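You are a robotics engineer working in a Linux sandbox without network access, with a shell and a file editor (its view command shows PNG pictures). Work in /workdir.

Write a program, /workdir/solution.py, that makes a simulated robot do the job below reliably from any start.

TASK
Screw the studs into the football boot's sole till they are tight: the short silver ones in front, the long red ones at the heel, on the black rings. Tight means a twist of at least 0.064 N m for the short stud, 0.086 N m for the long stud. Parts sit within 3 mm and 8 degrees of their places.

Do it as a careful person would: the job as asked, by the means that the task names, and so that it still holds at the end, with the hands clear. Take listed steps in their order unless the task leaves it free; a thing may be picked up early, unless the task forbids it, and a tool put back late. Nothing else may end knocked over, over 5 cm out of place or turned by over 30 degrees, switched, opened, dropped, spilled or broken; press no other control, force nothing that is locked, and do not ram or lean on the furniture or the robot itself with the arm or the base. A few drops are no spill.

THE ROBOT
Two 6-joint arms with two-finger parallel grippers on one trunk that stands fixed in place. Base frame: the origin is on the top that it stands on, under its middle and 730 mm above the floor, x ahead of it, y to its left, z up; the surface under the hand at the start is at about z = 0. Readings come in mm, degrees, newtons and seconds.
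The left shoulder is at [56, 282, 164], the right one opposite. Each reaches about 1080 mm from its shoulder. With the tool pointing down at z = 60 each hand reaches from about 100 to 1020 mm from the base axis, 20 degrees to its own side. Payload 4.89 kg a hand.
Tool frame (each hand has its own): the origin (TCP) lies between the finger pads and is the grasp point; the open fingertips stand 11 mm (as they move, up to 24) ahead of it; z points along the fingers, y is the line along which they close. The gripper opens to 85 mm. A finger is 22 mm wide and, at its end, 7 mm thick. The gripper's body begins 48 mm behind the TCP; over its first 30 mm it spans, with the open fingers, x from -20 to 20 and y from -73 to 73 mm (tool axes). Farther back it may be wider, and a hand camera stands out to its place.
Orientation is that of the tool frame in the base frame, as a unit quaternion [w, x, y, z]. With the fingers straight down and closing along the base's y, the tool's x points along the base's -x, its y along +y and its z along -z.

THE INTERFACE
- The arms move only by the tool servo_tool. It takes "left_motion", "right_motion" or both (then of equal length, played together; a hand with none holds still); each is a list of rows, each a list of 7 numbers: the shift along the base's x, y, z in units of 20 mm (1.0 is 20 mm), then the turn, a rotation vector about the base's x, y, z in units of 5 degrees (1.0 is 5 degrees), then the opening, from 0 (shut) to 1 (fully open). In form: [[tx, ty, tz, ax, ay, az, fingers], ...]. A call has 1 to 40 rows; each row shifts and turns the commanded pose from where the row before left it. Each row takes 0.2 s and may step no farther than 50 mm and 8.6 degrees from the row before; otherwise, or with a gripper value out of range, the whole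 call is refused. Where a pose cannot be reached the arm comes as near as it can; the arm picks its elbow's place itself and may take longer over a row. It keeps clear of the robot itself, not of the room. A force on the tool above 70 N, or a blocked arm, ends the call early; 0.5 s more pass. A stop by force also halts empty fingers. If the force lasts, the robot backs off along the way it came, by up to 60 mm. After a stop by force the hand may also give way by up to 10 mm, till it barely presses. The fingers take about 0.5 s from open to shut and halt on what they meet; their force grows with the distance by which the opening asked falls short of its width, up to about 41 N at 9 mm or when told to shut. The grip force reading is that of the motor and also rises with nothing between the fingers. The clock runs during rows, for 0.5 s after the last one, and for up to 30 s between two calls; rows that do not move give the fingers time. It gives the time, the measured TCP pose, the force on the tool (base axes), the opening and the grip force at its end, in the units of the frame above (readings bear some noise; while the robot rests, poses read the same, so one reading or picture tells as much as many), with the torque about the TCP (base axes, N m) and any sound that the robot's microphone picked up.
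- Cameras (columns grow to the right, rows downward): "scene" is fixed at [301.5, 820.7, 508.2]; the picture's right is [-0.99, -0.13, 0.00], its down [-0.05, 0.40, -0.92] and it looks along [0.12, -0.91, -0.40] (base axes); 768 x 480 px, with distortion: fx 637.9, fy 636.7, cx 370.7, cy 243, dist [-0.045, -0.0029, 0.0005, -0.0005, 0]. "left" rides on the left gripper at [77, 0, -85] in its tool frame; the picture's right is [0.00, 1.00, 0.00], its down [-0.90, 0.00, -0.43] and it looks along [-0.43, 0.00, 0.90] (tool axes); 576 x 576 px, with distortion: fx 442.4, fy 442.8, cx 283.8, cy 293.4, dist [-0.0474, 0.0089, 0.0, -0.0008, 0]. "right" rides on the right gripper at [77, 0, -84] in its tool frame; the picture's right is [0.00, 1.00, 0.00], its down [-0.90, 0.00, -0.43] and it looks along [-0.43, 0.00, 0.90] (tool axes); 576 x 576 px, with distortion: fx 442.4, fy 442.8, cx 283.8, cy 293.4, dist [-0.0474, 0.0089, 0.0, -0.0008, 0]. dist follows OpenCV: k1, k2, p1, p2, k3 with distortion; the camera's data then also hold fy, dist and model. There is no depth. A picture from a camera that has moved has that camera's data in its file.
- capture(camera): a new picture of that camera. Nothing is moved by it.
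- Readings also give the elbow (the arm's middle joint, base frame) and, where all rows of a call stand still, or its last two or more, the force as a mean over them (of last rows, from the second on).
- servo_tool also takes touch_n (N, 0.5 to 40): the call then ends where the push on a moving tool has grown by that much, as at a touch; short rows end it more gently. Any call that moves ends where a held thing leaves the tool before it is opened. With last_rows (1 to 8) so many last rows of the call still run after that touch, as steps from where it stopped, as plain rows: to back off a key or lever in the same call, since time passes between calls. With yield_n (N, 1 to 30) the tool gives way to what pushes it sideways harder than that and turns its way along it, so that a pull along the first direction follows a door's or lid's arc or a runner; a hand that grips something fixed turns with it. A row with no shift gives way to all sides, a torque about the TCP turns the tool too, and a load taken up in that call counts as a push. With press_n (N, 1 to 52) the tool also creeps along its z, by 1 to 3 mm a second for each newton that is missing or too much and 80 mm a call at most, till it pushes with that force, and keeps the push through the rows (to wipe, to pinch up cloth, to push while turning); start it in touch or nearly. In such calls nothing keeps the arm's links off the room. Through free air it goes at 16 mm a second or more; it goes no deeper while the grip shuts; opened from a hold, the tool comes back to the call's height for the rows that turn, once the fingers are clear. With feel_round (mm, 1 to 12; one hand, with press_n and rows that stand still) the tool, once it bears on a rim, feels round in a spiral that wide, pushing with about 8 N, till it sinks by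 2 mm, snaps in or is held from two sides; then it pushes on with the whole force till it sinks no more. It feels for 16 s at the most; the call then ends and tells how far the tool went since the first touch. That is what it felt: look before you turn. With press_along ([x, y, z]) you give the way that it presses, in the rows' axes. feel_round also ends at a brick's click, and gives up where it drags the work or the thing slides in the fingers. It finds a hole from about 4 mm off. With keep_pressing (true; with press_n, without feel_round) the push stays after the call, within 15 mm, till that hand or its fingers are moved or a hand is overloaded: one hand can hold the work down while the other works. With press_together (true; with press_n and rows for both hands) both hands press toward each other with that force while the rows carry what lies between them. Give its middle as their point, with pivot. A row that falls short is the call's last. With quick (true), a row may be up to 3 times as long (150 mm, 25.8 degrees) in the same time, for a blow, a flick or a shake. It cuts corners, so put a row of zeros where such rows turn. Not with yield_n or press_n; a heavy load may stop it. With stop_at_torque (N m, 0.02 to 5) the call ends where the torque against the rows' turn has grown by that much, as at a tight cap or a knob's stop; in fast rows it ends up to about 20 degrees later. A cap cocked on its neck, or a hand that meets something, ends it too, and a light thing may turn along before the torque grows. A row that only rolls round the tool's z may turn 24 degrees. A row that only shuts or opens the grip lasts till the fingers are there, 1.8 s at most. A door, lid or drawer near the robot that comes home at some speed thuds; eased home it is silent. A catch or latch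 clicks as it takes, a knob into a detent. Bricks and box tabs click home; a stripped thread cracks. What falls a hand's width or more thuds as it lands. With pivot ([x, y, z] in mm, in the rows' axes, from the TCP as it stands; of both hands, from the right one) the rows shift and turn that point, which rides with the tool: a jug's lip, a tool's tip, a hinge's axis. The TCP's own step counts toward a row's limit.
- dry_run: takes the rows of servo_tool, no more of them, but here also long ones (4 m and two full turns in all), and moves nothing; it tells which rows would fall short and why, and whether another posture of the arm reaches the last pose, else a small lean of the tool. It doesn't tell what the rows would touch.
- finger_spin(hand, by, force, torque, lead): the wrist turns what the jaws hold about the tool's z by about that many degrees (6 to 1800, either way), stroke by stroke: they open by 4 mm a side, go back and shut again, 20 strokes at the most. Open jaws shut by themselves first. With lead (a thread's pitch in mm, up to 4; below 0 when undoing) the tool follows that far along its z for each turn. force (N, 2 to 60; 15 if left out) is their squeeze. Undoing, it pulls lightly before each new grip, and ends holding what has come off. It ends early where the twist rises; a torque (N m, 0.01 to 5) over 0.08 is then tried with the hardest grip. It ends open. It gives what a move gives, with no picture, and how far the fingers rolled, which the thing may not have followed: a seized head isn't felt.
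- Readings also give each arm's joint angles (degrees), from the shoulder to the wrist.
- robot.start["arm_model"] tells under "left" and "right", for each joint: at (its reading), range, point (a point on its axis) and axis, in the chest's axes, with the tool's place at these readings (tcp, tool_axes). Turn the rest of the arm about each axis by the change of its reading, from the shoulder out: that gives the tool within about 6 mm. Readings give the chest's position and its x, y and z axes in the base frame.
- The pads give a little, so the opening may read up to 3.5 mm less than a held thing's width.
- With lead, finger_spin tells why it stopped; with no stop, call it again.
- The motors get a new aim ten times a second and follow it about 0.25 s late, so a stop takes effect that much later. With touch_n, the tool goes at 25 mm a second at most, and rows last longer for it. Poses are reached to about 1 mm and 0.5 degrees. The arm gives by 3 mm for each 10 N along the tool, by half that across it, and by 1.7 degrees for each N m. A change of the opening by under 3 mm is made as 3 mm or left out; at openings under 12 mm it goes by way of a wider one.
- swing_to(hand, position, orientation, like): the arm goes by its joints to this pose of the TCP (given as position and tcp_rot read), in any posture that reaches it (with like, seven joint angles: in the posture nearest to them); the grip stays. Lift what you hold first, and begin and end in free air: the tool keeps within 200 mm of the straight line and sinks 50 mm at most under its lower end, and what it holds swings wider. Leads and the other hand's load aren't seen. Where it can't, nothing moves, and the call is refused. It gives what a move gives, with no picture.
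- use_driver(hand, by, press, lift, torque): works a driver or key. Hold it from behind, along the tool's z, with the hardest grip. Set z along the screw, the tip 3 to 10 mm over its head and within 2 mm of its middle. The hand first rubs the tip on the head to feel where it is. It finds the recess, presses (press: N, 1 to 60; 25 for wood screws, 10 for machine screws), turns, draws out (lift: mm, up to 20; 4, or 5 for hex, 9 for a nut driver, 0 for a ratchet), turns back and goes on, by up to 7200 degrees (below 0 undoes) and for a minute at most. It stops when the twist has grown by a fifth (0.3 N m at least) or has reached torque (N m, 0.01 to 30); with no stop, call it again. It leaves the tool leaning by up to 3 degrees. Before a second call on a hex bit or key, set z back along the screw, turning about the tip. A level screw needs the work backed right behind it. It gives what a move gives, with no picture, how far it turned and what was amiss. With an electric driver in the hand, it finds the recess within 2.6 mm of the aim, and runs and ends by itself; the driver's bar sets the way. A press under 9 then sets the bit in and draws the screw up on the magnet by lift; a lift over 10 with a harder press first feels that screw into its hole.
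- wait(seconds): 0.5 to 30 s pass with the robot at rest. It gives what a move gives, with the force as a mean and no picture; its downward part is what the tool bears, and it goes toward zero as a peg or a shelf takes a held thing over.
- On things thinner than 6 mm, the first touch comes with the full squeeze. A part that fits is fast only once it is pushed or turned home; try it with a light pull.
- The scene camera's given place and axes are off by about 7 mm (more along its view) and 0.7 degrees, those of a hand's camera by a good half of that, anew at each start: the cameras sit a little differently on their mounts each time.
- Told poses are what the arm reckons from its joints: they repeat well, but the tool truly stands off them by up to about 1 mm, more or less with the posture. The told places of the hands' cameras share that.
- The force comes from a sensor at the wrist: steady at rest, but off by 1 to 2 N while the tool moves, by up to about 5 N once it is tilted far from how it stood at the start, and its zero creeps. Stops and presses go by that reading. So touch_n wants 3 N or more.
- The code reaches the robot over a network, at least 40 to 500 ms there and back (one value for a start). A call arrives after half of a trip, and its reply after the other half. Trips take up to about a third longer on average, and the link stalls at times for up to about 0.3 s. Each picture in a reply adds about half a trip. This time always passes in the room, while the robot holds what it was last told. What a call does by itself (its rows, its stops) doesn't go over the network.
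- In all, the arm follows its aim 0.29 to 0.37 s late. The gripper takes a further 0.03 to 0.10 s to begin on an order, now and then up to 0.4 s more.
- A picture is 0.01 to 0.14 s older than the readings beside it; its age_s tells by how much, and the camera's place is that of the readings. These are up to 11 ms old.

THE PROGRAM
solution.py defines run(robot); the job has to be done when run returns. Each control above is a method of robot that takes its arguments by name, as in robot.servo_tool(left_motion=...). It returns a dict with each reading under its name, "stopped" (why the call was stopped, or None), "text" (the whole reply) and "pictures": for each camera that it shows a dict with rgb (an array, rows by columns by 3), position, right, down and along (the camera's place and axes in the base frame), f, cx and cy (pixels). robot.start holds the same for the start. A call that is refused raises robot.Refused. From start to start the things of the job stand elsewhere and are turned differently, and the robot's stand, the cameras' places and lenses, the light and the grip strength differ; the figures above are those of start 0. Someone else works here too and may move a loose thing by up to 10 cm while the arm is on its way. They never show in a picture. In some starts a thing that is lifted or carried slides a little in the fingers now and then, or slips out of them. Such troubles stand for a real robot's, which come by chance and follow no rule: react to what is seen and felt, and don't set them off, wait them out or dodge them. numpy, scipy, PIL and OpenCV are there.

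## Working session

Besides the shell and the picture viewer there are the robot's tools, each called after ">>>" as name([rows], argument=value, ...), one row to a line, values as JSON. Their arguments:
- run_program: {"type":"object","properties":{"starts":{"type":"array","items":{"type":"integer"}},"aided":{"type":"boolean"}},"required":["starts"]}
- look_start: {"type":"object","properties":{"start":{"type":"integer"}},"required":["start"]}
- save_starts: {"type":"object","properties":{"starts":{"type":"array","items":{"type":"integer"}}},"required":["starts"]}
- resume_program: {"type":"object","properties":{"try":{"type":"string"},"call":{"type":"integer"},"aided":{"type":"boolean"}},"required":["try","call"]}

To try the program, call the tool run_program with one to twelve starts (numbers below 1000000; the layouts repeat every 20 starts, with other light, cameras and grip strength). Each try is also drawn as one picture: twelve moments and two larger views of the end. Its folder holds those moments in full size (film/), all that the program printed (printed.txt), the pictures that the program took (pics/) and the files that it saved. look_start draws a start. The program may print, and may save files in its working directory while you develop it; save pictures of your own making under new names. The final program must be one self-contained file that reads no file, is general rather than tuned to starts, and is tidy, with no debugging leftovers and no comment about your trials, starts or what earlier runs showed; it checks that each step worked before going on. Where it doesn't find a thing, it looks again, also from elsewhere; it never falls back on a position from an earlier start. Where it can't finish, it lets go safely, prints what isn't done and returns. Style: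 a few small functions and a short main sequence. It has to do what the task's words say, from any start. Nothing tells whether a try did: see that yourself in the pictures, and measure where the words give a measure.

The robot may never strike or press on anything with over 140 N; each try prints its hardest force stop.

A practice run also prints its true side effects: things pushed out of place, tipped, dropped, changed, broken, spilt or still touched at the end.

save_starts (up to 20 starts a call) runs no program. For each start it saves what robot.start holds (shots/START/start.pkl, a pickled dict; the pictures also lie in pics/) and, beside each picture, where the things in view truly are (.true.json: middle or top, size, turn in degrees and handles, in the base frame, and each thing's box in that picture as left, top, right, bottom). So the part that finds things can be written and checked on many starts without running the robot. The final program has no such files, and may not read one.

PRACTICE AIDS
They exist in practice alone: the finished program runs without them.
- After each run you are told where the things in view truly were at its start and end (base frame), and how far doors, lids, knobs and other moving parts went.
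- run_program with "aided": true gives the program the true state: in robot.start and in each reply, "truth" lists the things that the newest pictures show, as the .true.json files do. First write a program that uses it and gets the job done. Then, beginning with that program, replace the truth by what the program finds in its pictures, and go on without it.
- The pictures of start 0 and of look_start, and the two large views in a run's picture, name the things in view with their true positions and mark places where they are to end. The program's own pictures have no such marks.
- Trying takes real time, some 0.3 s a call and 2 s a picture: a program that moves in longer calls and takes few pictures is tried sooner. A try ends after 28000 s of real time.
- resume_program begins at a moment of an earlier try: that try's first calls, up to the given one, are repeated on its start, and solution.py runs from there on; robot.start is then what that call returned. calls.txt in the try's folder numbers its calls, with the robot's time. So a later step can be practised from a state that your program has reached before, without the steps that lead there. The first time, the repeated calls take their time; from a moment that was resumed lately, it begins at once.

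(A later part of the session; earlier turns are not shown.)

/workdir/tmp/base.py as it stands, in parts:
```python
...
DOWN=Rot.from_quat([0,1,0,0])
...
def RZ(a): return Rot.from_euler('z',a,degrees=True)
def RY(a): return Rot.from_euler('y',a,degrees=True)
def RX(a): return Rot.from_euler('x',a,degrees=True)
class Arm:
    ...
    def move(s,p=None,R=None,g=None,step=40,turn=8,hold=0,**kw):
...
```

View /workdir/tmp/a.png

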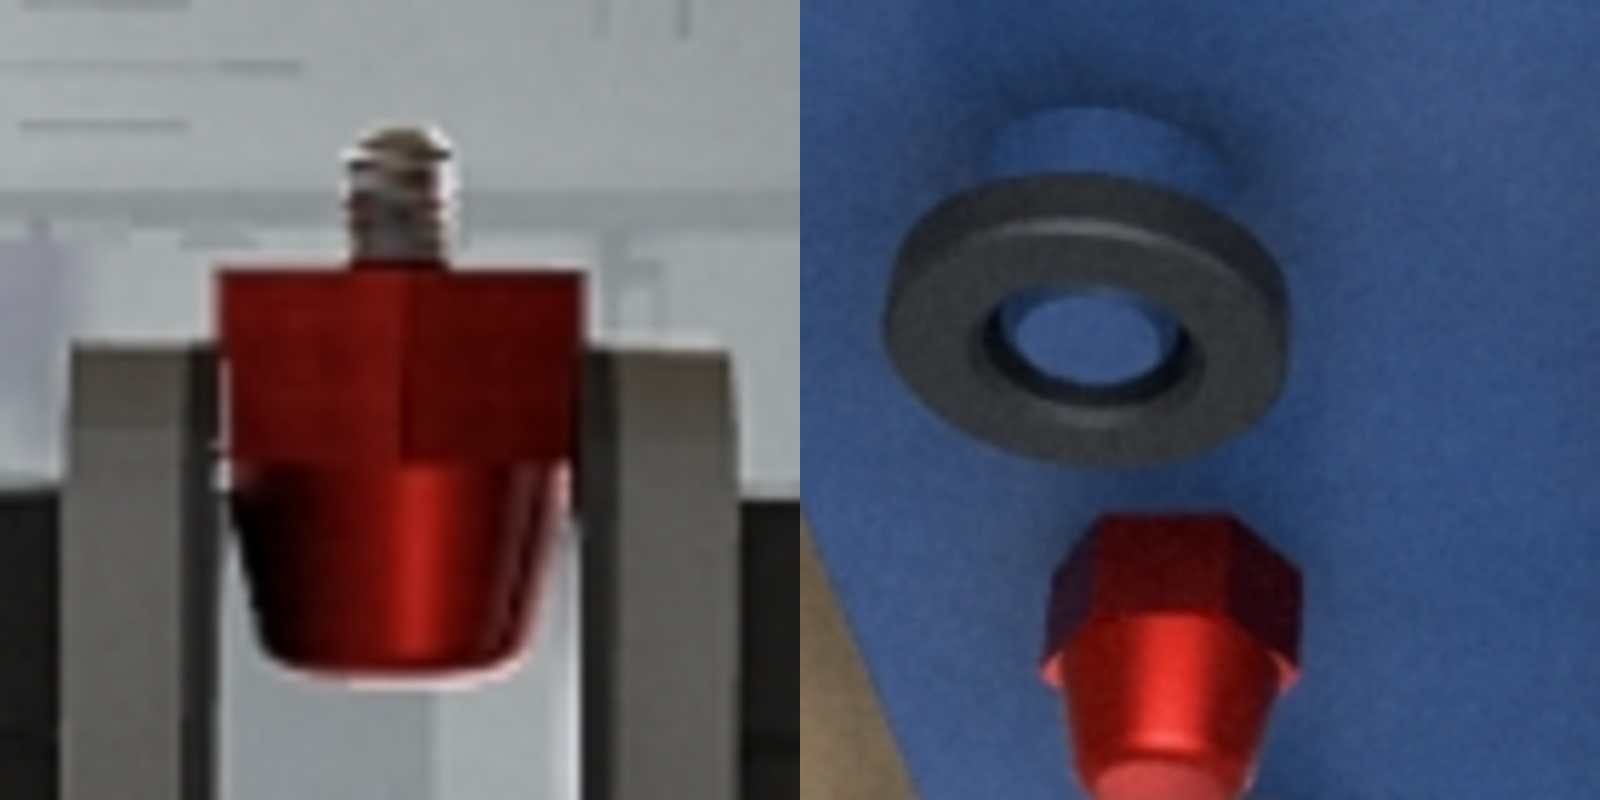

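```bash
cd /workdir; cat tmp/base.py > solution.py; cat >> solution.py <<'EOF'
def run(robot):
    L=Arm(robot,'left'); R=Arm(robot,'right')
    T={t['name']:t for t in robot.start['truth']}
    c=np.array(T['boot cradle']['centre']); c[2]=113
    out=[]
    def snap(A,tag):
        r=robot.capture(camera=A.side)
        out.append((tag,A.side,r['pictures'][A.side],{k:v for k,v in A.last.items() if k!='pictures'}))
        if len(out)==1: print({k:v for k,v in r.items() if k!='pictures'}, {k:v for k,v in out[0][2].items() if k!='rgb'})
    L.move([400,480,400],DOWN)
    R.move([350,-100,330],DOWN)
    for yaw in (-90,0,90,180-1):
        R.move(c+[0,0,170],RZ(yaw)*DOWN); snap(R,'sole')
    for yaw in (135,45,-45):
        R.move(c+[0,0,110],RZ(yaw)*DOWN); snap(R,'sole')
    R.move(c+[60,0,200],RY(20)*DOWN); snap(R,'sole')
    R.move(c+[-60,0,200],RY(-20)*DOWN); snap(R,'sole')
    R.move(c+[0,60,200],RX(-20)*DOWN); snap(R,'sole')
    a=np.radians(T['boot cradle']['yaw']); u=np.array([np.cos(a),np.sin(a),0])
    for d in (-95,45):
        for yaw in (-60,90):
            R.move(c+u*d+[0,0,50],RZ(yaw)*DOWN); snap(R,'close')
    R.move(c+[0,0,170],DOWN)
    b=np.mean([t['centre'] for t in robot.start['truth'] if t['name'] in('long stud','spacer ring','short stud')],0)
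    R.move([b[0],b[1],280],DOWN); snap(R,'block')
    for yaw in (0,-90,90):
        R.move([b[0],b[1],130],RZ(yaw)*DOWN); snap(R,'block')
    pickle.dump(out,open('views.pkl','wb'))
EOF
```

```text
(no output)
```

>>> run_program(starts=[0,2,6,9], aided=true)

```text
start 0: the program ran to its end; ended at 65 s after 39 calls; force stops 0; side effects: none; picture: runs/004_start0/film.png
truly, at the start (base frame, mm): boot cradle middle [310.0, 177.0, 58.0], turned -142.0 degrees; spacer ring middle [321.0, -166.0, 26.0], turned -90.0 degrees; spacer ring middle [369.0, -166.0, 26.0], turned -90.0 degrees; short stud middle [321.0, -36.0, 20.0], turned -90.0 degrees; short stud middle [369.0, -36.0, 20.0], turned -90.0 degrees; short stud middle [321.0, -80.0, 20.0], turned -90.0 degrees; short stud middle [369.0, -80.0, 20.0], turned -90.0 degrees; long stud middle [321.0, -124.0, 22.0], turned -90.0 degrees; long stud middle [369.0, -124.0, 22.0], turned -90.0 degrees; boot stud leaflet middle [668.0, 29.0, 133.0], turned -99.0 degrees; pink t-shirt middle [699.0, 463.0, 46.0], its own corners (two of the hem, then the upper outer ends) [[797.0, 421.0, 2.0], [765.0, 439.0, 2.0], [796.0, 503.0, 31.0], [794.0, 489.0, 4.0]], the middle of its top edge [640.0, 485.0, 79.0], 12% lying open; stud block middle [345.0, -100.0, 14.0], turned -90.0 degrees
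truly, at the end (base frame, mm): boot cradle middle [310.0, 177.0, 58.0], turned -142.0 degrees; spacer ring middle [321.0, -166.0, 26.0], turned -90.0 degrees; spacer ring middle [369.0, -166.0, 26.0], turned -90.0 degrees; short stud middle [321.0, -36.0, 20.0], turned -90.0 degrees; short stud middle [369.0, -36.0, 20.0], turned -90.0 degrees; short stud middle [321.0, -80.0, 20.0], turned -90.0 degrees; short stud middle [369.0, -80.0, 20.0], turned -90.0 degrees; long stud middle [321.0, -124.0, 22.0], turned -90.0 degrees; long stud middle [369.0, -124.0, 22.0], turned -90.0 degrees; stud block middle [345.0, -100.0, 14.0], turned -90.0 degrees; boot stud leaflet middle [668.0, 29.0, 133.0], turned -99.0 degrees
[310. 177. 283.] -> [310.6, 177.2, 283.0] [90.2  0.   0. ] F [-0.3, 0.4, 0.4] T [-0.06, -0.04, 0.0] op 85.3 0.1 j6 -34.9 None
 right t 17.5 cmd [310. 177. 283.] -> [310.7, 177.0, 282.5] [1.791e+02 0.000e+00 1.000e-01] F [-0.5, -0.1, 0.3] T [0.0, -0.08, 0.0] op 85.3 0.0 j6 -123.8 None
 right t 19.6 cmd [310. 177. 223.] -> [310.9, 177.4, 222.5] [135.1  -0.    0.3] F [-0.6, -0.1, 0.2] T [0.02, -0.1, 0.0] op 85.3 0.1 j6 -79.8 None
 right t 22.9 cmd [310. 177. 223.] -> [310.8, 177.3, 222.6] [45.2 -0.1  0.2] F [-0.3, 0.0, 0.6] T [0.0, -0.04, 0.01] op 85.3 0.1 j6 10.0 None
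 right t 26.1 cmd [310. 177. 223.] -> [310.9, 176.9, 223.0] [-44.9  -0.    0.3] F [0.0, -0.2, 0.1] T [0.02, 0.0, 0.0] op 85.3 0.0 j6 100.1 None
 right t 28.4 cmd [370. 177. 313.] -> [370.4, 177.3, 313.5] [ 0.1 20.   0.1] F [-0.8, -0.9, -0.7] T [0.1, -0.08, -0.09] op 85.3 0.1 j6 43.9 None
 right t 30.5 cmd [250. 177. 313.] -> [250.8, 177.2, 313.8] [ -0.2 -20.    0.3] F [0.1, 0.0, 0.5] T [0.02, 0.03, 0.01] op 85.3 0.1 j6 65.6 None
 right t 32.2 cmd [310. 237. 313.] -> [310.7, 236.9, 313.2] [  0.3  -0.2 -19.9] F [-0.9, -0.4, 0.4] T [0.05, -0.11, 0.05] op 85.3 0.2 j6 62.7 None
 right t 34.7 cmd [384.9 235.5 163. ] -> [385.9, 235.0, 162.7] [-60.   -0.2  -0. ] F [-0.6, -0.3, 0.5] T [0.03, -0.08, 0.01] op 85.3 0.1 j6 113.1 None
 right t 39.4 cmd [384.9 235.5 163. ] -> [386.1, 235.0, 162.5] [90.2 -0.2  0.1] F [-0.6, 0.1, 0.2] T [0.0, -0.09, 0.0] op 85.3 0.2 j6 -37.2 None
 right t 44.0 cmd [274.5 149.3 163. ] -> [275.9, 149.4, 162.7] [-59.9  -0.3   0. ] F [0.3, 0.1, 0.0] T [0.0, 0.05, 0.0] op 85.3 0.1 j6 116.6 None
 right t 48.7 cmd [274.5 149.3 163. ] -> [276.1, 149.8, 162.8] [90.2 -0.2 -0. ] F [-0.6, -0.5, -0.1] T [0.08, -0.07, -0.01] op 85.3 0.0 j6 -33.6 None
 right t 52.0 cmd [310. 177. 283.] -> [312.2, 177.7, 283.3] [ 0.  -0.2  0. ] F [-0.5, -0.5, -0.6] T [0.07, -0.07, -0.02] op 85.3 0.1 j6 55.3 None
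 right t 54.3 cmd [ 345.  -101.5  280. ] -> [347.0, -101.0, 279.8] [ 0.1 -0.2  0.2] F [-0.7, 0.2, -0.3] T [-0.03, -0.09, -0.01] op 85.3 0.0 j6 29.7 None
 right t 56.0 cmd [ 345.  -101.5  130. ] -> [346.9, -100.7, 129.7] [ 0.1 -0.1 -0. ] F [-0.7, -0.5, 0.2] T [0.07, -0.11, 0.01] op 85.3 0.0 j6 29.8 None
 right t 59.3 cmd [ 345.  -101.5  130. ] -> [347.1, -100.8, 129.5] [-89.8  -0.2  -0. ] F [-0.8, -0.3, -0.1] T [0.05, -0.11, 0.01] op 85.3 0.1 j6 119.8 None
 right t 64.8 cmd [ 345.  -101.5  130. ] -> [347.1, -100.7, 129.3] [90.   0.  -0.2] F [-1.0, 0.0, 0.0] T [0.0, -0.13, 0.0] op 85.3 0.0 j6 -60.2 None

start 2: the program ran to its end; ended at 66 s after 39 calls; force stops 0; side effects: none; picture: runs/004_start2/film.png
truly, at the start (base frame, mm): boot cradle middle [380.0, 192.0, 58.0], turned 92.0 degrees; spacer ring middle [321.0, -216.0, 26.0], turned -90.0 degrees; spacer ring middle [369.0, -216.0, 26.0], turned -90.0 degrees; short stud middle [321.0, -86.0, 20.0], turned -90.0 degrees; short stud middle [369.0, -86.0, 20.0], turned -90.0 degrees; short stud middle [321.0, -130.0, 20.0], turned -90.0 degrees; short stud middle [369.0, -130.0, 20.0], turned -90.0 degrees; long stud middle [321.0, -174.0, 22.0], turned -90.0 degrees; long stud middle [369.0, -174.0, 22.0], turned -90.0 degrees; boot stud leaflet middle [629.0, -19.0, 133.0], turned -72.0 degrees; pink t-shirt middle [699.0, 413.0, 46.0], its own corners (two of the hem, then the upper outer ends) [[797.0, 371.0, 2.0], [765.0, 389.0, 2.0], [796.0, 453.0, 31.0], [794.0, 439.0, 4.0]], the middle of its top edge [640.0, 435.0, 79.0], 12% lying open; stud block middle [345.0, -150.0, 14.0], turned -90.0 degrees
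truly, at the end (base frame, mm): boot cradle middle [380.0, 192.0, 58.0], turned 92.0 degrees; spacer ring middle [321.0, -216.0, 26.0], turned -90.0 degrees; spacer ring middle [369.0, -216.0, 26.0], turned -90.0 degrees; short stud middle [321.0, -86.0, 20.0], turned -90.0 degrees; short stud middle [369.0, -86.0, 20.0], turned -90.0 degrees; short stud middle [321.0, -130.0, 20.0], turned -90.0 degrees; short stud middle [369.0, -130.0, 20.0], turned -90.0 degrees; long stud middle [321.0, -174.0, 22.0], turned -90.0 degrees; long stud middle [369.0, -174.0, 22.0], turned -90.0 degrees; stud block middle [345.0, -150.0, 14.0], turned -90.0 degrees; boot stud leaflet middle [629.0, -19.0, 133.0], turned -72.0 degrees
 [380. 192. 283.] -> [379.6, 191.3, 283.3] [89.9  0.   0.2] F [-0.4, 0.1, 0.9] T [-0.01, -0.06, 0.0] op 85.3 0.1 j6 -38.7 None
 right t 17.6 cmd [380. 192. 283.] -> [379.8, 191.4, 283.3] [ 1.791e+02 -1.000e-01  3.000e-01] F [-0.5, -0.5, 0.6] T [0.07, -0.08, 0.01] op 85.3 0.0 j6 -127.8 None
 right t 19.9 cmd [380. 192. 223.] -> [380.2, 191.4, 222.8] [ 1.35e+02  1.00e-01 -0.00e+00] F [0.4, -0.2, 0.0] T [0.03, 0.06, 0.01] op 85.3 0.1 j6 -83.9 None
 right t 23.2 cmd [380. 192. 223.] -> [380.2, 191.4, 222.9] [45.   0.1 -0.2] F [-0.4, 0.4, 0.3] T [-0.05, -0.04, 0.03] op 85.3 0.1 j6 6.1 None
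 right t 26.5 cmd [380. 192. 223.] -> [380.2, 191.6, 223.2] [-45.1   0.1   0.1] F [-0.2, 0.1, -0.3] T [-0.02, -0.03, 0.01] op 85.3 0.0 j6 96.3 None
 right t 28.8 cmd [440. 192. 313.] -> [440.2, 191.2, 313.8] [ 0.4 19.9  0.1] F [0.6, -1.3, -0.2] T [0.16, 0.1, -0.01] op 85.3 0.0 j6 40.8 None
 right t 30.9 cmd [320. 192. 313.] -> [319.9, 191.2, 313.7] [  0.1 -19.9   0.1] F [-0.6, 1.4, 1.3] T [-0.18, -0.03, -0.11] op 85.3 0.0 j6 60.0 None
 right t 32.7 cmd [380. 252. 313.] -> [378.7, 250.0, 312.4] [  0.1  -0.3 -19.5] F [-0.4, 1.8, -0.1] T [-0.19, -0.06, 0.01] op 85.3 0.0 j6 59.1 None
 right t 35.3 cmd [383.3  97.1 163. ] -> [382.9, 96.3, 163.6] [-59.7  -0.2   0.1] F [-0.5, 0.3, 0.5] T [-0.04, -0.07, 0.01] op 85.3 0.1 j6 105.2 None
 right t 40.1 cmd [383.3  97.1 163. ] -> [383.3, 96.8, 163.4] [90.  0.  0.] F [0.2, -0.6, 0.7] T [0.08, 0.03, 0.0] op 85.3 0.0 j6 -44.7 None
 right t 44.8 cmd [378.4 237.  163. ] -> [377.9, 237.3, 162.8] [-60.   -0.1  -0.2] F [0.2, 0.2, 0.1] T [-0.03, 0.01, 0.02] op 85.3 0.0 j6 113.6 None
 right t 49.5 cmd [378.4 237.  163. ] -> [377.9, 237.0, 162.9] [90.2 -0.1 -0.1] F [-0.5, -0.3, 0.5] T [0.05, -0.07, 0.0] op 85.3 0.0 j6 -36.6 None
 right t 52.8 cmd [380. 192. 283.] -> [379.1, 192.3, 283.6] [-0.1  0.1  0.2] F [-0.5, -0.5, 0.1] T [0.09, -0.07, 0.0] op 85.3 0.1 j6 51.3 None
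 right t 55.4 cmd [ 345.  -151.5  280. ] -> [343.2, -151.5, 279.7] [0.  0.1 0.5] F [0.1, 0.1, 0.7] T [-0.01, 0.02, 0.01] op 85.3 0.2 j6 23.1 None
 right t 57.1 cmd [ 345.  -151.5  130. ] -> [343.5, -151.1, 130.6] [0.  0.1 0. ] F [0.0, 0.1, 0.9] T [0.0, 0.0, 0.02] op 85.3 0.1 j6 23.4 None
 right t 60.4 cmd [ 345.  -151.5  130. ] -> [343.4, -151.2, 130.2] [-90.2  -0.   -0.2] F [0.1, -0.3, 0.6] T [0.05, 0.0, 0.02] op 85.3 0.1 j6 113.6 None
 right t 65.9 cmd [ 345.  -151.5  130. ] -> [343.2, -150.9, 130.5] [90.  -0.2  0.2] F [0.1, -0.9, 0.7] T [0.14, 0.03, 0.02] op 85.3 0.0 j6 -66.7 None

start 6: the program ran to its end; ended at 69 s after 39 calls; force stops 0; side effects: none; picture: runs/004_start6/film.png
truly, at the start (base frame, mm): boot cradle middle [320.0, 173.0, 58.0], turned -15.0 degrees; spacer ring middle [271.0, -216.0, 26.0], turned -90.0 degrees; spacer ring middle [319.0, -216.0, 26.0], turned -90.0 degrees; short stud middle [271.0, -86.0, 20.0], turned -90.0 degrees; short stud middle [319.0, -86.0, 20.0], turned -90.0 degrees; short stud middle [271.0, -130.0, 20.0], turned -90.0 degrees; short stud middle [319.0, -130.0, 20.0], turned -90.0 degrees; long stud middle [271.0, -174.0, 22.0], turned -90.0 degrees; long stud middle [319.0, -174.0, 22.0], turned -90.0 degrees; pink t-shirt middle [649.0, 414.0, 46.0], its own corners (two of the hem, then the upper outer ends) [[747.0, 371.0, 2.0], [715.0, 390.0, 2.0], [745.0, 453.0, 31.0], [744.0, 440.0, 4.0]], the middle of its top edge [590.0, 435.0, 79.0], 12% lying open; boot stud leaflet middle [598.0, -30.0, 133.0], turned -90.0 degrees
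truly, at the end (base frame, mm): boot cradle middle [320.0, 173.0, 58.0], turned -15.0 degrees; spacer ring middle [271.0, -216.0, 26.0], turned -90.0 degrees; spacer ring middle [319.0, -216.0, 26.0], turned -90.0 degrees; short stud middle [271.0, -86.0, 20.0], turned -90.0 degrees; short stud middle [319.0, -86.0, 20.0], turned -90.0 degrees; short stud middle [271.0, -130.0, 20.0], turned -90.0 degrees; short stud middle [319.0, -130.0, 20.0], turned -90.0 degrees; long stud middle [271.0, -174.0, 22.0], turned -90.0 degrees; long stud middle [319.0, -174.0, 22.0], turned -90.0 degrees; stud block middle [295.0, -150.0, 14.0], turned -90.0 degrees; boot stud leaflet middle [598.0, -30.0, 133.0], turned -90.0 degrees; pink t-shirt middle [649.0, 414.0, 46.0], its own corners (two of the hem, then the upper outer ends) [[747.0, 371.0, 2.0], [715.0, 390.0, 2.0], [745.0, 453.0, 31.0], [744.0, 440.0, 4.0]], the middle of its top edge [590.0, 435.0, 79.0], 12% lying open
-0.1 -0.1] F [-0.4, 0.0, -0.3] T [0.0, -0.06, 0.0] op 85.2 0.0 j6 -35.9 None
 right t 20.2 cmd [320. 173. 283.] -> [320.3, 173.5, 283.1] [ 1.791e+02 -1.000e-01  0.000e+00] F [-0.6, 0.1, -0.2] T [-0.03, -0.1, 0.0] op 85.2 0.1 j6 -124.7 None
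 right t 22.7 cmd [320. 173. 223.] -> [320.7, 173.8, 223.2] [ 1.348e+02 -1.000e-01  1.000e-01] F [-0.3, 0.6, -0.1] T [-0.08, -0.06, 0.02] op 85.2 0.1 j6 -80.6 None
 right t 26.4 cmd [320. 173. 223.] -> [320.5, 173.6, 223.2] [45.  -0.   0.1] F [-0.1, -0.3, -0.3] T [0.03, -0.01, 0.01] op 85.2 0.1 j6 9.3 None
 right t 30.2 cmd [320. 173. 223.] -> [320.5, 173.7, 222.9] [-45.1  -0.1   0. ] F [-0.3, 0.1, 0.5] T [-0.01, -0.04, 0.01] op 85.2 0.1 j6 99.5 None
 right t 32.9 cmd [380. 173. 313.] -> [380.1, 173.1, 313.5] [ 0.2 19.7  0.3] F [-1.5, -0.6, 0.3] T [0.08, -0.19, -0.05] op 85.2 0.1 j6 43.3 None
 right t 35.4 cmd [260. 173. 313.] -> [260.3, 173.4, 314.0] [ -0.2 -19.9   0.3] F [0.0, 0.2, -1.3] T [-0.01, -0.08, -0.01] op 85.2 0.2 j6 64.8 None
 right t 37.5 cmd [320. 233. 313.] -> [320.0, 233.6, 314.4] [  0.    0.  -19.9] F [-0.3, -1.0, -1.0] T [0.08, -0.02, 0.06] op 85.2 0.1 j6 62.1 None
 right t 40.5 cmd [228.2 197.6 163. ] -> [238.7, 202.4, 179.7] [-53.6  -0.9  -2.1] F [-0.5, 0.4, 0.3] T [-0.04, -0.07, 0.03] op 85.2 0.0 j6 115.6 None
 right t 42.0 cmd [228.2 197.6 163. ] -> [238.8, 202.4, 179.7] [-53.5  -1.   -2. ] F [-0.7, 0.5, 0.6] T [-0.06, -0.1, 0.03] op 85.2 0.0 j6 115.5 None
 right t 45.1 cmd [363.5 161.4 163. ] -> [301.0, 184.9, 179.9] [-120.    -1.1   -2.4] F [-0.8, 0.1, -0.2] T [-0.03, -0.1, 0.01] op 85.2 0.1 j6 175.4 None
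 right t 50.3 cmd [363.5 161.4 163. ] -> [300.7, 185.7, 179.3] [30.3 -0.9 -2.3] F [0.1, 0.5, -0.4] T [-0.09, 0.01, 0.01] op 85.2 0.0 j6 27.1 None
 right t 54.0 cmd [320. 173. 283.] -> [257.3, 196.6, 299.6] [-59.8  -1.1  -2.1] F [-0.4, -0.4, -0.1] T [0.06, -0.05, 0.0] op 85.2 0.1 j6 120.1 None
 right t 56.7 cmd [ 295.  -151.5  280. ] -> [231.6, -127.8, 297.2] [-59.7  -0.9  -2.3] F [-0.5, 0.5, -0.2] T [-0.07, -0.06, 0.0] op 85.2 0.0 j6 96.5 None
 right t 58.8 cmd [ 295.  -151.5  130. ] -> [232.0, -128.2, 147.3] [-59.7  -1.1  -2.4] F [-0.8, -0.8, -0.3] T [0.1, -0.1, 0.01] op 85.2 0.1 j6 96.5 None
 right t 62.6 cmd [ 295.  -151.5  130. ] -> [233.4, -129.1, 147.2] [-141.4   -1.2   -2.5] F [-0.7, 0.0, 0.1] T [-0.02, -0.11, 0.0] op 85.2 0.1 j6 175.4 None
 right t 68.5 cmd [ 295.  -151.5  130. ] -> [233.2, -129.9, 147.1] [38.6 -1.  -2.6] F [-0.1, 0.2, -0.1] T [-0.03, -0.01, 0.0] op 85.2 0.0 j6 -0.9 None

start 9: the program ran to its end; ended at 64 s after 39 calls; force stops 0; side effects: none; picture: runs/004_start9/film.png
truly, at the start (base frame, mm): boot cradle middle [273.0, 216.0, 58.0], turned -61.0 degrees; spacer ring middle [271.0, -216.0, 26.0], turned -90.0 degrees; spacer ring middle [319.0, -216.0, 26.0], turned -90.0 degrees; short stud middle [271.0, -86.0, 20.0], turned -90.0 degrees; short stud middle [319.0, -86.0, 20.0], turned -90.0 degrees; short stud middle [271.0, -130.0, 20.0], turned -90.0 degrees; short stud middle [319.0, -130.0, 20.0], turned -90.0 degrees; long stud middle [271.0, -174.0, 22.0], turned -90.0 degrees; long stud middle [319.0, -174.0, 22.0], turned -90.0 degrees; boot stud leaflet middle [604.0, 1.0, 133.0], turned -92.0 degrees; pink t-shirt middle [649.0, 413.0, 46.0], its own corners (two of the hem, then the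 upper outer ends) [[747.0, 371.0, 2.0], [715.0, 390.0, 2.0], [746.0, 453.0, 31.0], [744.0, 439.0, 4.0]], the middle of its top edge [590.0, 435.0, 79.0], 12% lying open
truly, at the end (base frame, mm): boot cradle middle [278.0, 221.0, 58.0], turned -64.0 degrees; spacer ring middle [271.0, -216.0, 26.0], turned -90.0 degrees; spacer ring middle [319.0, -216.0, 26.0], turned -90.0 degrees; short stud middle [271.0, -86.0, 20.0], turned -90.0 degrees; short stud middle [319.0, -86.0, 20.0], turned -90.0 degrees; short stud middle [271.0, -130.0, 20.0], turned -90.0 degrees; short stud middle [319.0, -130.0, 20.0], turned -90.0 degrees; long stud middle [271.0, -174.0, 22.0], turned -90.0 degrees; long stud middle [319.0, -174.0, 22.0], turned -90.0 degrees; stud block middle [295.0, -150.0, 14.0], turned -90.0 degrees; boot stud leaflet middle [604.0, 1.0, 133.0], turned -92.0 degrees; pink t-shirt middle [649.0, 413.0, 46.0], its own corners (two of the hem, then the upper outer ends) [[747.0, 371.0, 2.0], [715.0, 390.0, 2.0], [746.0, 453.0, 31.0], [744.0, 439.0, 4.0]], the middle of its top edge [590.0, 435.0, 79.0], 12% lying open
.6] T [0.02, 0.18, 0.0] op 85.2 0.0 j6 69.0 None
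     ['hardest press of base, trunk or arm so far: 64 N', 'stops so far: 1']
 right t 33.2 cmd [273. 276. 313.] -> [281.9, 275.4, 312.9] [ -1.    2.9 -19.8] F [-0.3, -0.1, 0.5] T [0.06, 0.01, 0.01] op 85.2 0.1 j6 65.2 None
     ['hardest press of base, trunk or arm so far: 64 N', 'stops so far: 1']
 right t 35.4 cmd [226.9 299.1 163. ] -> [246.7, 293.2, 198.3] [-46.2   1.   -4.4] F [0.5, -0.4, 0.4] T [0.06, 0.08, 0.01] op 85.2 0.0 j6 110.2 None
     ['the left upper arm leant on something, up to 9 N', 'hardest press of base, trunk or arm so far: 64 N', 'stops so far: 1']
 right t 38.4 cmd [226.9 299.1 163. ] -> [246.7, 293.4, 198.5] [33.3  1.2 -4.3] F [0.4, -0.1, 0.1] T [0.01, 0.07, -0.01] op 85.2 0.0 j6 32.6 None
     ['hardest press of base, trunk or arm so far: 64 N', 'stops so far: 1']
 right t 43.0 cmd [294.8 176.6 163. ] -> [314.9, 171.8, 198.7] [-116.9    1.1   -4.6] F [-0.2, 0.1, 0.6] T [-0.06, -0.02, 0.01] op 85.2 0.1 j6 169.7 None
     ['hardest press of base, trunk or arm so far: 64 N', 'stops so far: 1']
 right t 47.7 cmd [294.8 176.6 163. ] -> [314.6, 172.0, 198.0] [33.2  0.8 -4.6] F [0.3, -0.7, 0.0] T [0.09, 0.04, -0.01] op 85.2 0.0 j6 23.1 None
     ['hardest press of base, trunk or arm so far: 64 N', 'stops so far: 1']
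 right t 50.9 cmd [273. 216. 283.] -> [293.2, 211.5, 318.0] [-56.8   0.9  -4.5] F [0.1, -0.4, -0.1] T [0.05, 0.03, -0.02] op 85.2 0.1 j6 113.9 None
     ['hardest press of base, trunk or arm so far: 64 N', 'stops so far: 1']
 right t 53.6 cmd [ 295.  -151.5  280. ] -> [315.2, -156.6, 315.1] [-56.7   1.1  -4.5] F [0.5, -0.2, 0.0] T [0.02, 0.09, -0.02] op 85.2 0.0 j6 80.9 None
     ['the left upper arm leant on something, up to 15 N', 'hardest press of base, trunk or arm so far: 64 N', 'stops so far: 1']
 right t 55.2 cmd [ 295.  -151.5  130. ] -> [315.1, -156.6, 165.3] [-56.7   0.9  -4.6] F [0.3, -0.4, 0.7] T [0.04, 0.04, 0.0] op 85.2 0.1 j6 81.0 None
     ['hardest press of base, trunk or arm so far: 64 N', 'stops so far: 1']
 right t 58.5 cmd [ 295.  -151.5  130. ] -> [315.1, -156.9, 165.1] [-147.     1.    -4.5] F [0.0, 0.3, 0.6] T [-0.06, 0.02, 0.01] op 85.2 0.1 j6 168.1 None
     ['hardest press of base, trunk or arm so far: 64 N', 'stops so far: 1']
 right t 63.9 cmd [ 295.  -151.5  130. ] -> [315.2, -156.5, 164.9] [33.3  1.1 -4.5] F [0.6, 0.5, 0.6] T [-0.05, 0.09, -0.02] op 85.2 0.1 j6 -5.7 None
     ['hardest press of base, trunk or arm so far: 64 N', 'stops so far: 1']
```

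```bash
cd /workdir; cat runs/004_start9/printed.txt | head -14 | cut -c1-400; ls runs/004_start9
```

```text
 left t 2.9 cmd [400. 480. 400.] -> [402.5, 470.0, 398.3] [-0.1 -0.2 -0.6] F [0.0, -0.5, -0.3] T [0.08, -0.01, -0.01] op 85.2 0.0 j6 -31.6 stopped in row 10 (left hand): the arm was blocked (upper arm on something outside); the commanded pose is now the measured one
     ['the left upper arm leant on something, up to 73 N', 'hardest press of base, trunk or arm so far: 64 N', 'stops so far: 1', 'stopped in row 10 (left hand): the arm was blocked (upper arm on something outside); the commanded pose is now the measured one']
 right t 5.6 cmd [ 350. -100.  330.] -> [349.6, -100.4, 329.6] [-0.1 -0.1 -0.1] F [0.6, -0.3, 0.5] T [0.04, 0.09, 0.0] op 85.2 0.0 j6 29.8 None
     ['the left upper arm leant on something, up to 13 N', 'hardest press of base, trunk or arm so far: 64 N', 'stops so far: 1']
 right t 8.8 cmd [273. 216. 283.] -> [273.2, 215.7, 283.0] [-89.9   0.1   0.2] F [0.6, 0.1, 0.3] T [-0.01, 0.09, 0.0] op 85.2 0.0 j6 149.8 None
     ['hardest press of base, trunk or arm so far: 64 N', 'stops so far: 1']
{'stopped': None, 'text': 'taken', 'taken': '', 'truth': [{'name': 'boot cradle', 'centre': [278.0, 221.0, 58.0], 'size': [280.0, 120.0, 116.0], 'yaw': -64.0, 'tilt': 0, 'foot_top_z': [0.0, 116.0]}, {'name': 'spacer ring', 'centre': [271.0, -216.0, 26.0], 'size': [22.0, 22.0, 4.0], 'yaw': -90.0, 'tilt': 0, 'foot_top_z': [24.0, 28.0]}, {'name': 'spacer ring', 'centre': [319.0, -216.0, 26.0], 'size'
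 right t 12.0 cmd [273. 216. 283.] -> [273.1, 215.5, 282.7] [-0.2  0.   0.1] F [0.4, -0.2, 0.3] T [0.02, 0.05, 0.0] op 85.2 0.1 j6 60.1 None
     ['hardest press of base, trunk or arm so far: 64 N', 'stops so far: 1']
 right t 15.2 cmd [273. 216. 283.] -> [273.1, 215.6, 283.1] [89.8  0.   0.2] F [0.1, 0.3, 0.6] T [-0.06, 0.02, -0.01] op 85.2 0.0 j6 -30.0 None
     ['hardest press of base, trunk or arm so far: 64 N', 'stops so far: 1']
 right t 18.4 cmd [273. 216. 283.] -> [273.0, 215.6, 282.7] [ 1.79e+02 -1.00e-01  3.00e-01] F [0.4, 0.1, 0.1] T [-0.02, 0.07, 0.0] op 85.2 0.0 j6 -119.1 None
     ['hardest press of base, trunk or arm so far: 64 N', 'stops so far: 1']
 right t 20.4 cmd [273. 216. 223.] -> [272.7, 215.8, 222.5] [1.35e+02 1.00e-01 3.00e-01] F [0.1, 0.0, 0.3] T [-0.01, 0.02, 0.01] op 85.2 0.0 j6 -75.0 None
calls.txt
film
film.png
pics
printed.txt
solution.py
views.pkl
```

View /workdir/runs/004_start9/film.png

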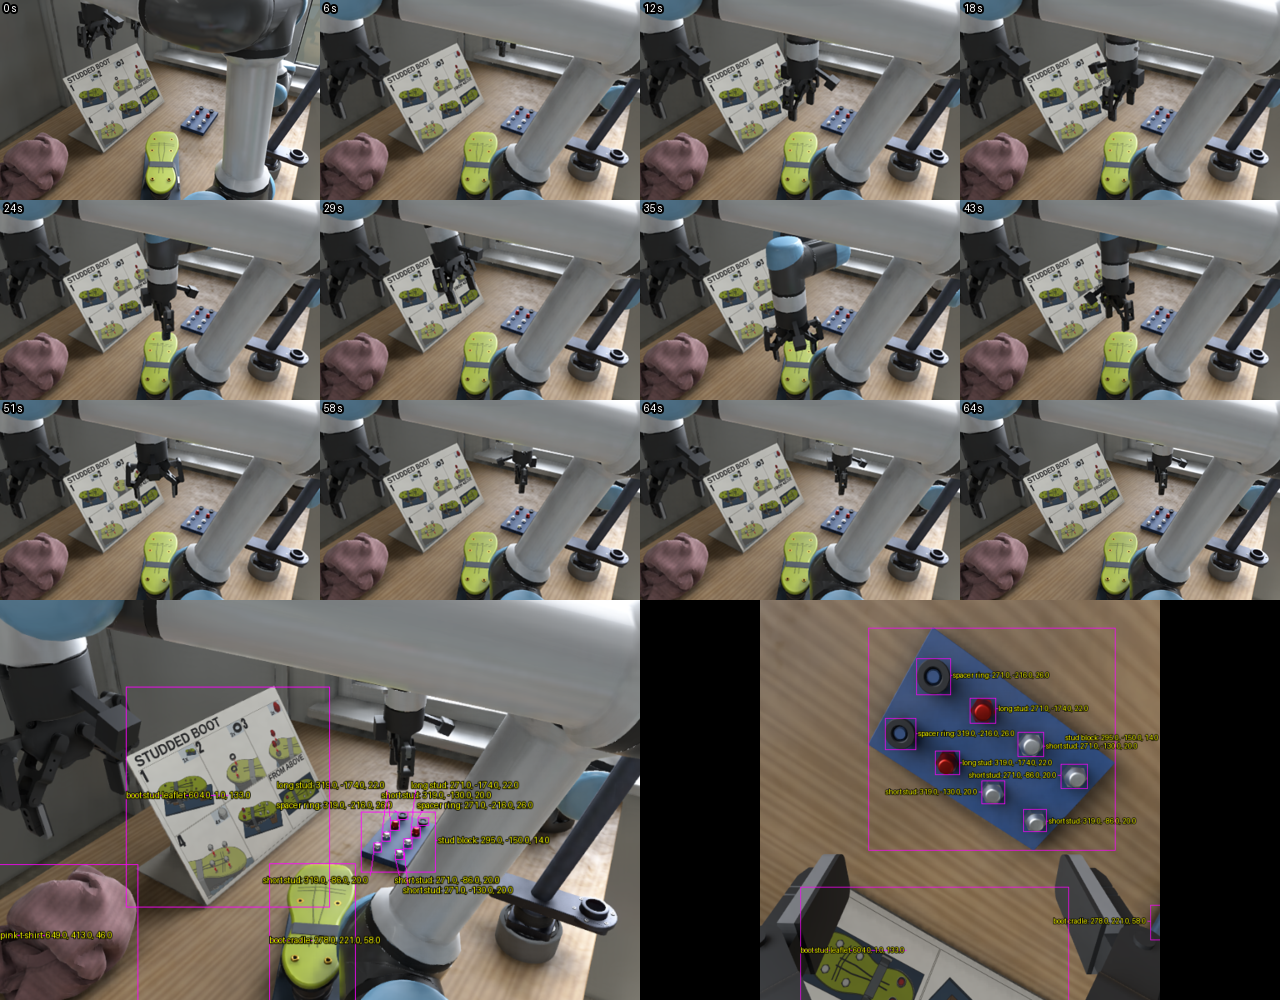

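```bash
cd /workdir; python3 -c "
import pickle,numpy as np,cv2
from PIL import Image
rows=[]
for s in (0,2,6,9):
    V=pickle.load(open(f'runs/004_start{s}/views.pkl','rb'))
    rows.append(np.hstack([V[i][2]['rgb'] for i in (1,10,12,15)]))
print({k:v for k,v in V[0][2].items() if k!='rgb'}); print(V[0][3].keys())
Image.fromarray(np.vstack(rows)).resize((1600,1600)).save('tmp/a.png')
"
```

```text
{'position': array([272.9, 292.9, 367.5]), 'right': array([1.    , 0.0018, 0.0045]), 'down': array([-3.000e-04, -9.037e-01,  4.281e-01]), 'along': array([ 0.0048, -0.4281, -0.9037]), 'f': 442.4, 'cx': 283.8, 'cy': 293.4, 'fy': 442.8, 'dist': array([-0.0474,  0.0089,  0.    , -0.0008,  0.    ]), 'model': 'radial', 'age_s': 0.054}
dict_keys(['stopped', 'text', 'time', 'left_position', 'left_tcp_rot', 'left_wrist_force', 'left_torque', 'left_opening', 'left_finger_force', 'left_joint angles', 'left_elbow', 'right_position', 'right_tcp_rot', 'right_wrist_force', 'right_torque', 'right_opening', 'right_finger_force', 'right_joint angles', 'right_elbow', "right joints allow a turn about the tool's z of", 'chest position', 'chest axes', 'hardest press of base, trunk or arm so far', 'stops so far', 'truth'])
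```

View /workdir/tmp/a.png

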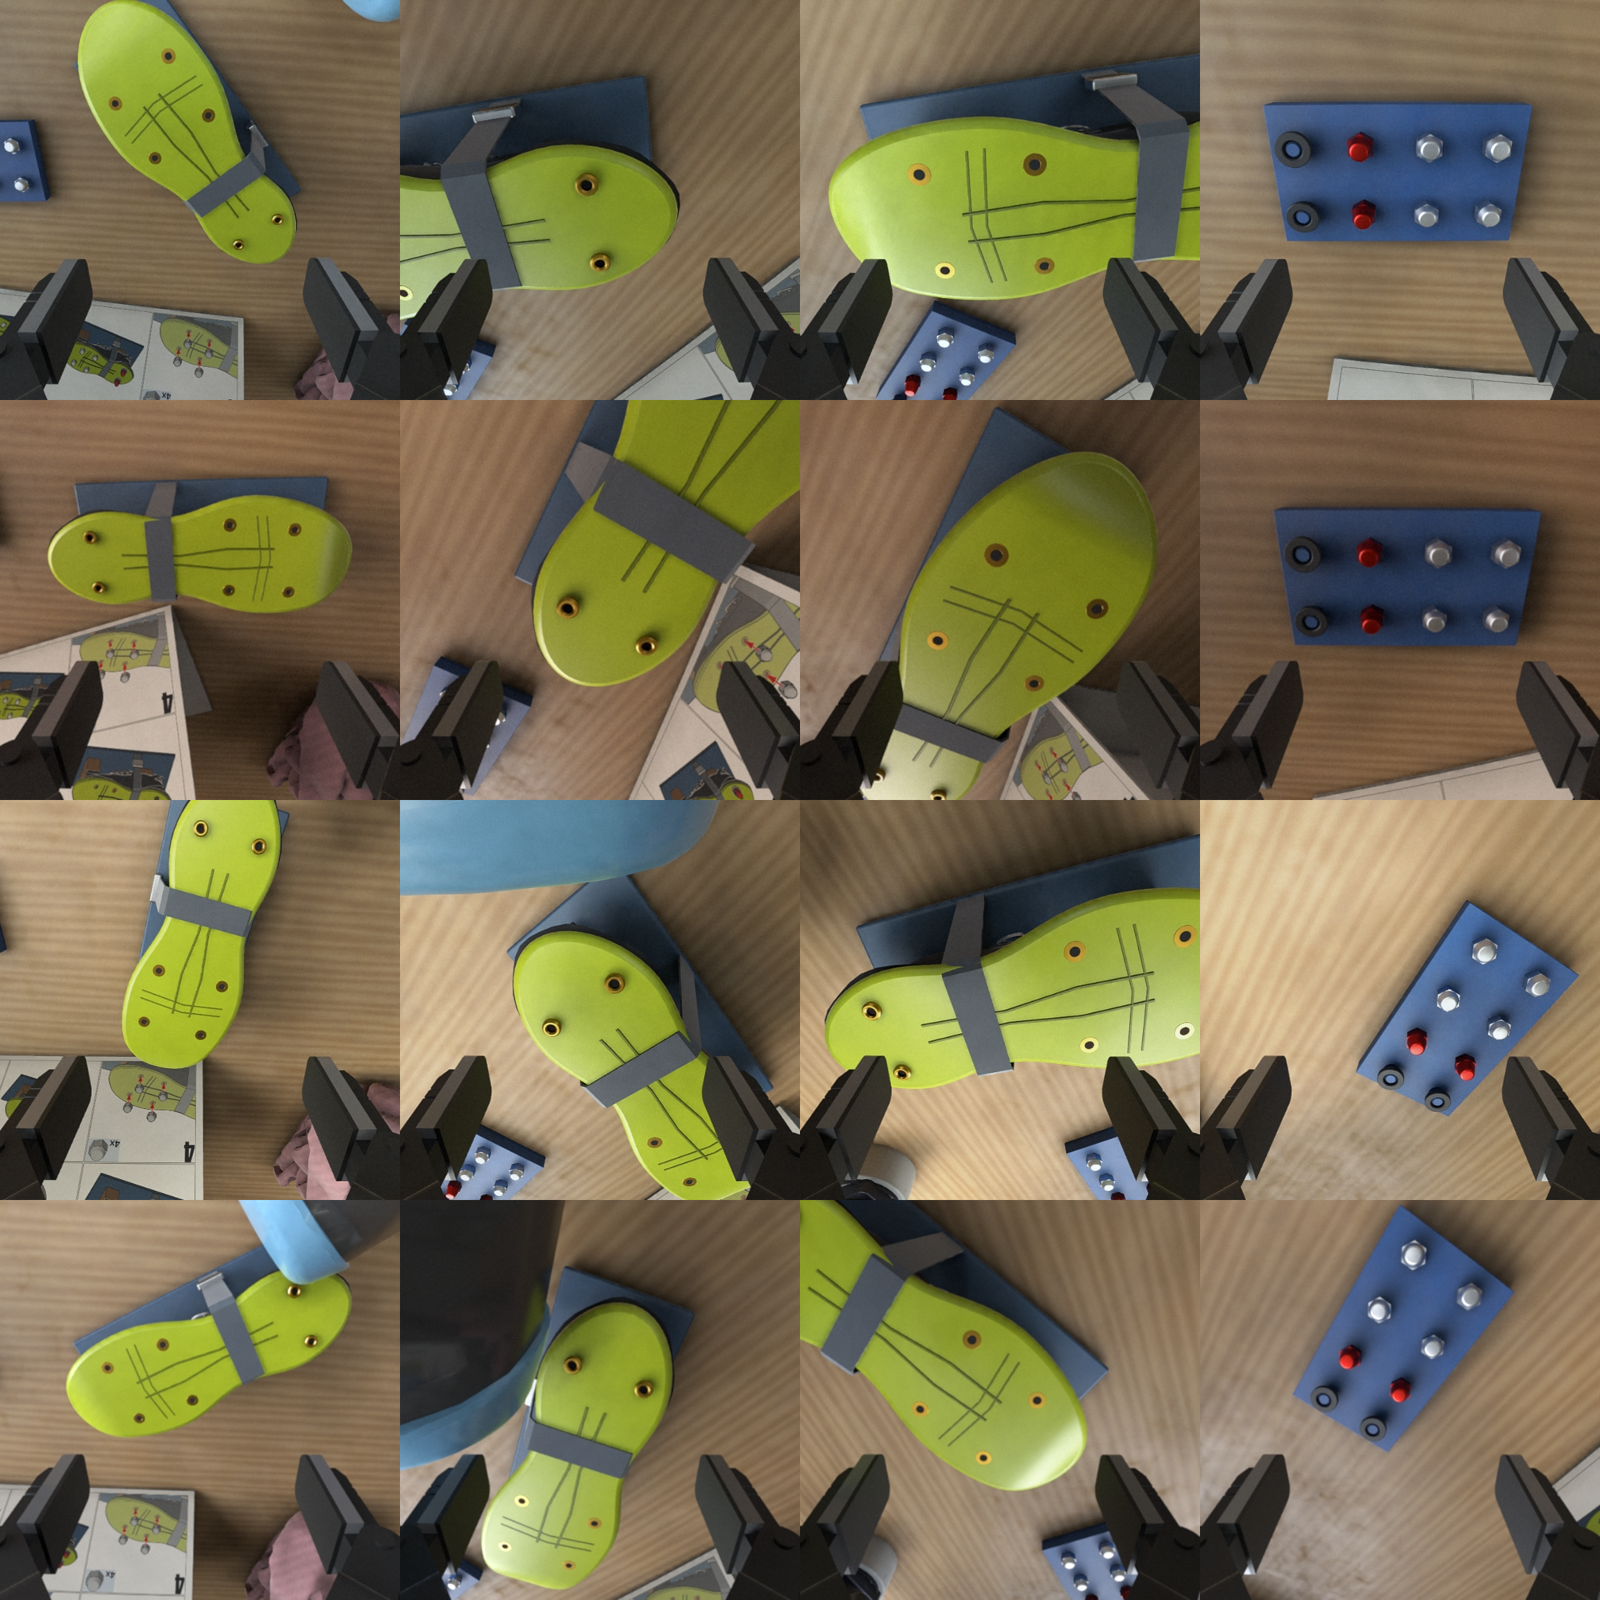

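```bash
cd /workdir; cat > tmp/vis0.py <<'EOF'
import numpy as np, cv2, pickle
from scipy.spatial.transform import Rotation as Rot
from scipy.optimize import least_squares
class View:
    def __init__(s,pic,mount=np.zeros(6)):
        s.rgb=pic['rgb']; s.K=np.array([[pic['f'],0,pic['cx']],[0,pic['fy'],pic['cy']],[0,0,1]]); s.dist=np.array(pic['dist'],float)
        s.R0=Rot.from_matrix(np.array([pic['right'],pic['down'],pic['along']]).T).as_matrix(); s.p0=np.array(pic['position'],float)
        s.set(mount)
    def set(s,m):
        s.p=s.p0+s.R0@m[:3]; s.R=s.R0@Rot.from_rotvec(np.radians(m[3:6])).as_matrix(); return s
    def pix(s,P):
        q=(np.asarray(P,float)-s.p)@s.R; x=q[...,0]/q[...,2]; y=q[...,1]/q[...,2]
        k1,k2,p1,p2,k3=s.dist; r=x*x+y*y; g=1+r*(k1+r*(k2+r*k3))
        return np.stack([s.K[0,0]*(x*g+2*p1*x*y+p2*(r+2*x*x))+s.K[0,2], s.K[1,1]*(y*g+p1*(r+2*y*y)+2*p2*x*y)+s.K[1,2]],-1)
    def on(s,uv,z):
        n=cv2.undistortPoints(np.array(uv,float).reshape(-1,1,2),s.K,s.dist).reshape(-1,2)
        d=np.c_[n,np.ones(len(n))]@s.R.T
        return (s.p+d*((z-s.p[2])/d[:,2:])).reshape(np.shape(uv)[:-1]+(3,))
    def top(s,c,half,res):
        g=np.arange(-half,half+1e-6,res); X,Y=np.meshgrid(g,g)
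        uv=s.pix(np.stack([c[0]+X,c[1]+Y,np.full_like(X,c[2])],-1)).astype(np.float32)
        return cv2.remap(s.rgb,uv[...,0],uv[...,1],cv2.INTER_CUBIC)
def sole_mask(rgb):
    f=cv2.GaussianBlur(rgb,(0,0),1).astype(float); r,g,b=f[...,0],f[...,1],f[...,2]
    return (g>0.97*r)&(g-b>0.3*g)&(g>50)
def dots(v,z):
    m=sole_mask(v.rgb).astype(np.uint8)
    n,lab,st,cen=cv2.connectedComponentsWithStats(1-m,connectivity=4)
    out=[]
    for i in range(1,n):
        x,y,w,h,a=st[i]
        if a<30 or a>3000: continue
        P=v.on(np.argwhere(lab==i)[:,::-1],z); c=P.mean(0); e=np.sqrt(np.linalg.eigvalsh(np.cov(P[:,:2].T)))*2
        if 3.5<e[0] and e[1]<8: out.append((c,e))
    return out
EOF
python3 -c "
exec(open('tmp/vis0.py').read())
from PIL import Image
T=[]
for s in (0,2,6,9):
    V=pickle.load(open(f'runs/004_start{s}/views.pkl','rb'))
    row=[]
    for i in (10,11,12,13):
        v=View(V[i][2]); D=dots(v,113)
        print(s,i,[(np.round(c[:2],1).tolist(),np.round(e,1).tolist()) for c,e in D])
        row+=[v.top(c,9,0.1) for c,e in D[:3]]
    row=(row+[row[0]*0]*10)[:10]
    T.append(np.hstack(row))
Image.fromarray(np.vstack(T)).save('tmp/a.png')
"
```

```text
0 10 [([369.8, 252.2], [5.4, 5.8]), ([397.7, 216.7], [5.6, 6.1])]
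0 11 [([311.9, 142.1], [4.5, 5.5]), ([397.2, 219.1], [5.5, 5.6]), ([369.2, 254.3], [5.4, 6.2])]
0 12 [([274.0, 186.3], [5.2, 5.3]), ([230.2, 155.5], [5.3, 5.4]), ([309.7, 141.1], [5.3, 5.4]), ([265.2, 112.8], [3.5, 4.1])]
0 13 [([264.5, 112.0], [5.2, 5.2]), ([309.6, 141.4], [5.3, 5.3]), ([230.3, 155.4], [5.1, 5.2]), ([274.1, 186.6], [5.3, 5.3])]
2 10 [([364.1, 98.3], [6.0, 6.6]), ([409.6, 99.4], [6.1, 6.7])]
2 11 [([353.8, 99.3], [5.9, 6.9]), ([399.5, 100.3], [5.9, 6.9]), ([344.5, 215.7], [5.8, 6.2]), ([403.1, 217.1], [6.0, 6.5])]
2 12 [([358.0, 268.7], [5.7, 5.9]), ([414.1, 270.2], [5.7, 5.8]), ([354.5, 214.4], [6.1, 6.4]), ([412.6, 215.9], [6.0, 6.2])]
2 13 [([344.6, 213.7], [5.6, 5.8]), ([402.6, 215.1], [5.6, 5.8]), ([348.2, 268.1], [5.6, 6.0]), ([404.3, 269.5], [5.9, 6.3])]
6 10 [([233.9, 218.5], [5.5, 5.8]), ([222.0, 175.4], [5.5, 5.9]), ([330.7, 140.3], [5.3, 5.5]), ([381.5, 123.5], [5.2, 5.3])]
6 11 [([233.9, 218.5], [5.5, 5.8]), ([222.0, 175.4], [5.4, 5.9]), ([330.8, 140.3], [5.3, 5.5]), ([381.5, 123.5], [5.1, 5.4])]
6 12 [([398.2, 176.9], [5.5, 5.6]), ([347.9, 195.6], [5.5, 5.5]), ([234.6, 219.1], [5.3, 6.3]), ([383.7, 123.0], [5.6, 5.7]), ([222.9, 175.6], [5.2, 6.6])]
6 13 [([222.1, 175.2], [5.5, 5.5]), ([233.9, 218.5], [5.4, 5.9]), ([331.0, 138.8], [5.2, 5.2]), ([345.9, 194.0], [5.1, 5.2]), ([395.7, 175.3], [5.1, 5.2])]
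9 10 [([217.0, 295.1], [5.3, 6.0]), ([256.9, 314.1], [5.4, 5.7]), ([310.7, 214.9], [5.3, 5.5]), ([329.1, 164.8], [5.4, 5.5])]
9 11 [([262.4, 189.6], [5.3, 5.4]), ([313.7, 213.7], [5.0, 5.1]), ([260.1, 313.9], [5.5, 5.7])]
9 12 [([313.3, 215.0], [5.3, 5.4]), ([331.4, 165.5], [5.5, 5.5]), ([262.3, 190.9], [5.5, 5.6]), ([282.1, 142.2], [5.6, 5.7])]
9 13 [([284.4, 138.1], [5.0, 5.2]), ([264.6, 186.7], [5.0, 5.1]), ([333.7, 161.4], [5.0, 5.1]), ([315.6, 211.0], [5.0, 5.1])]
```

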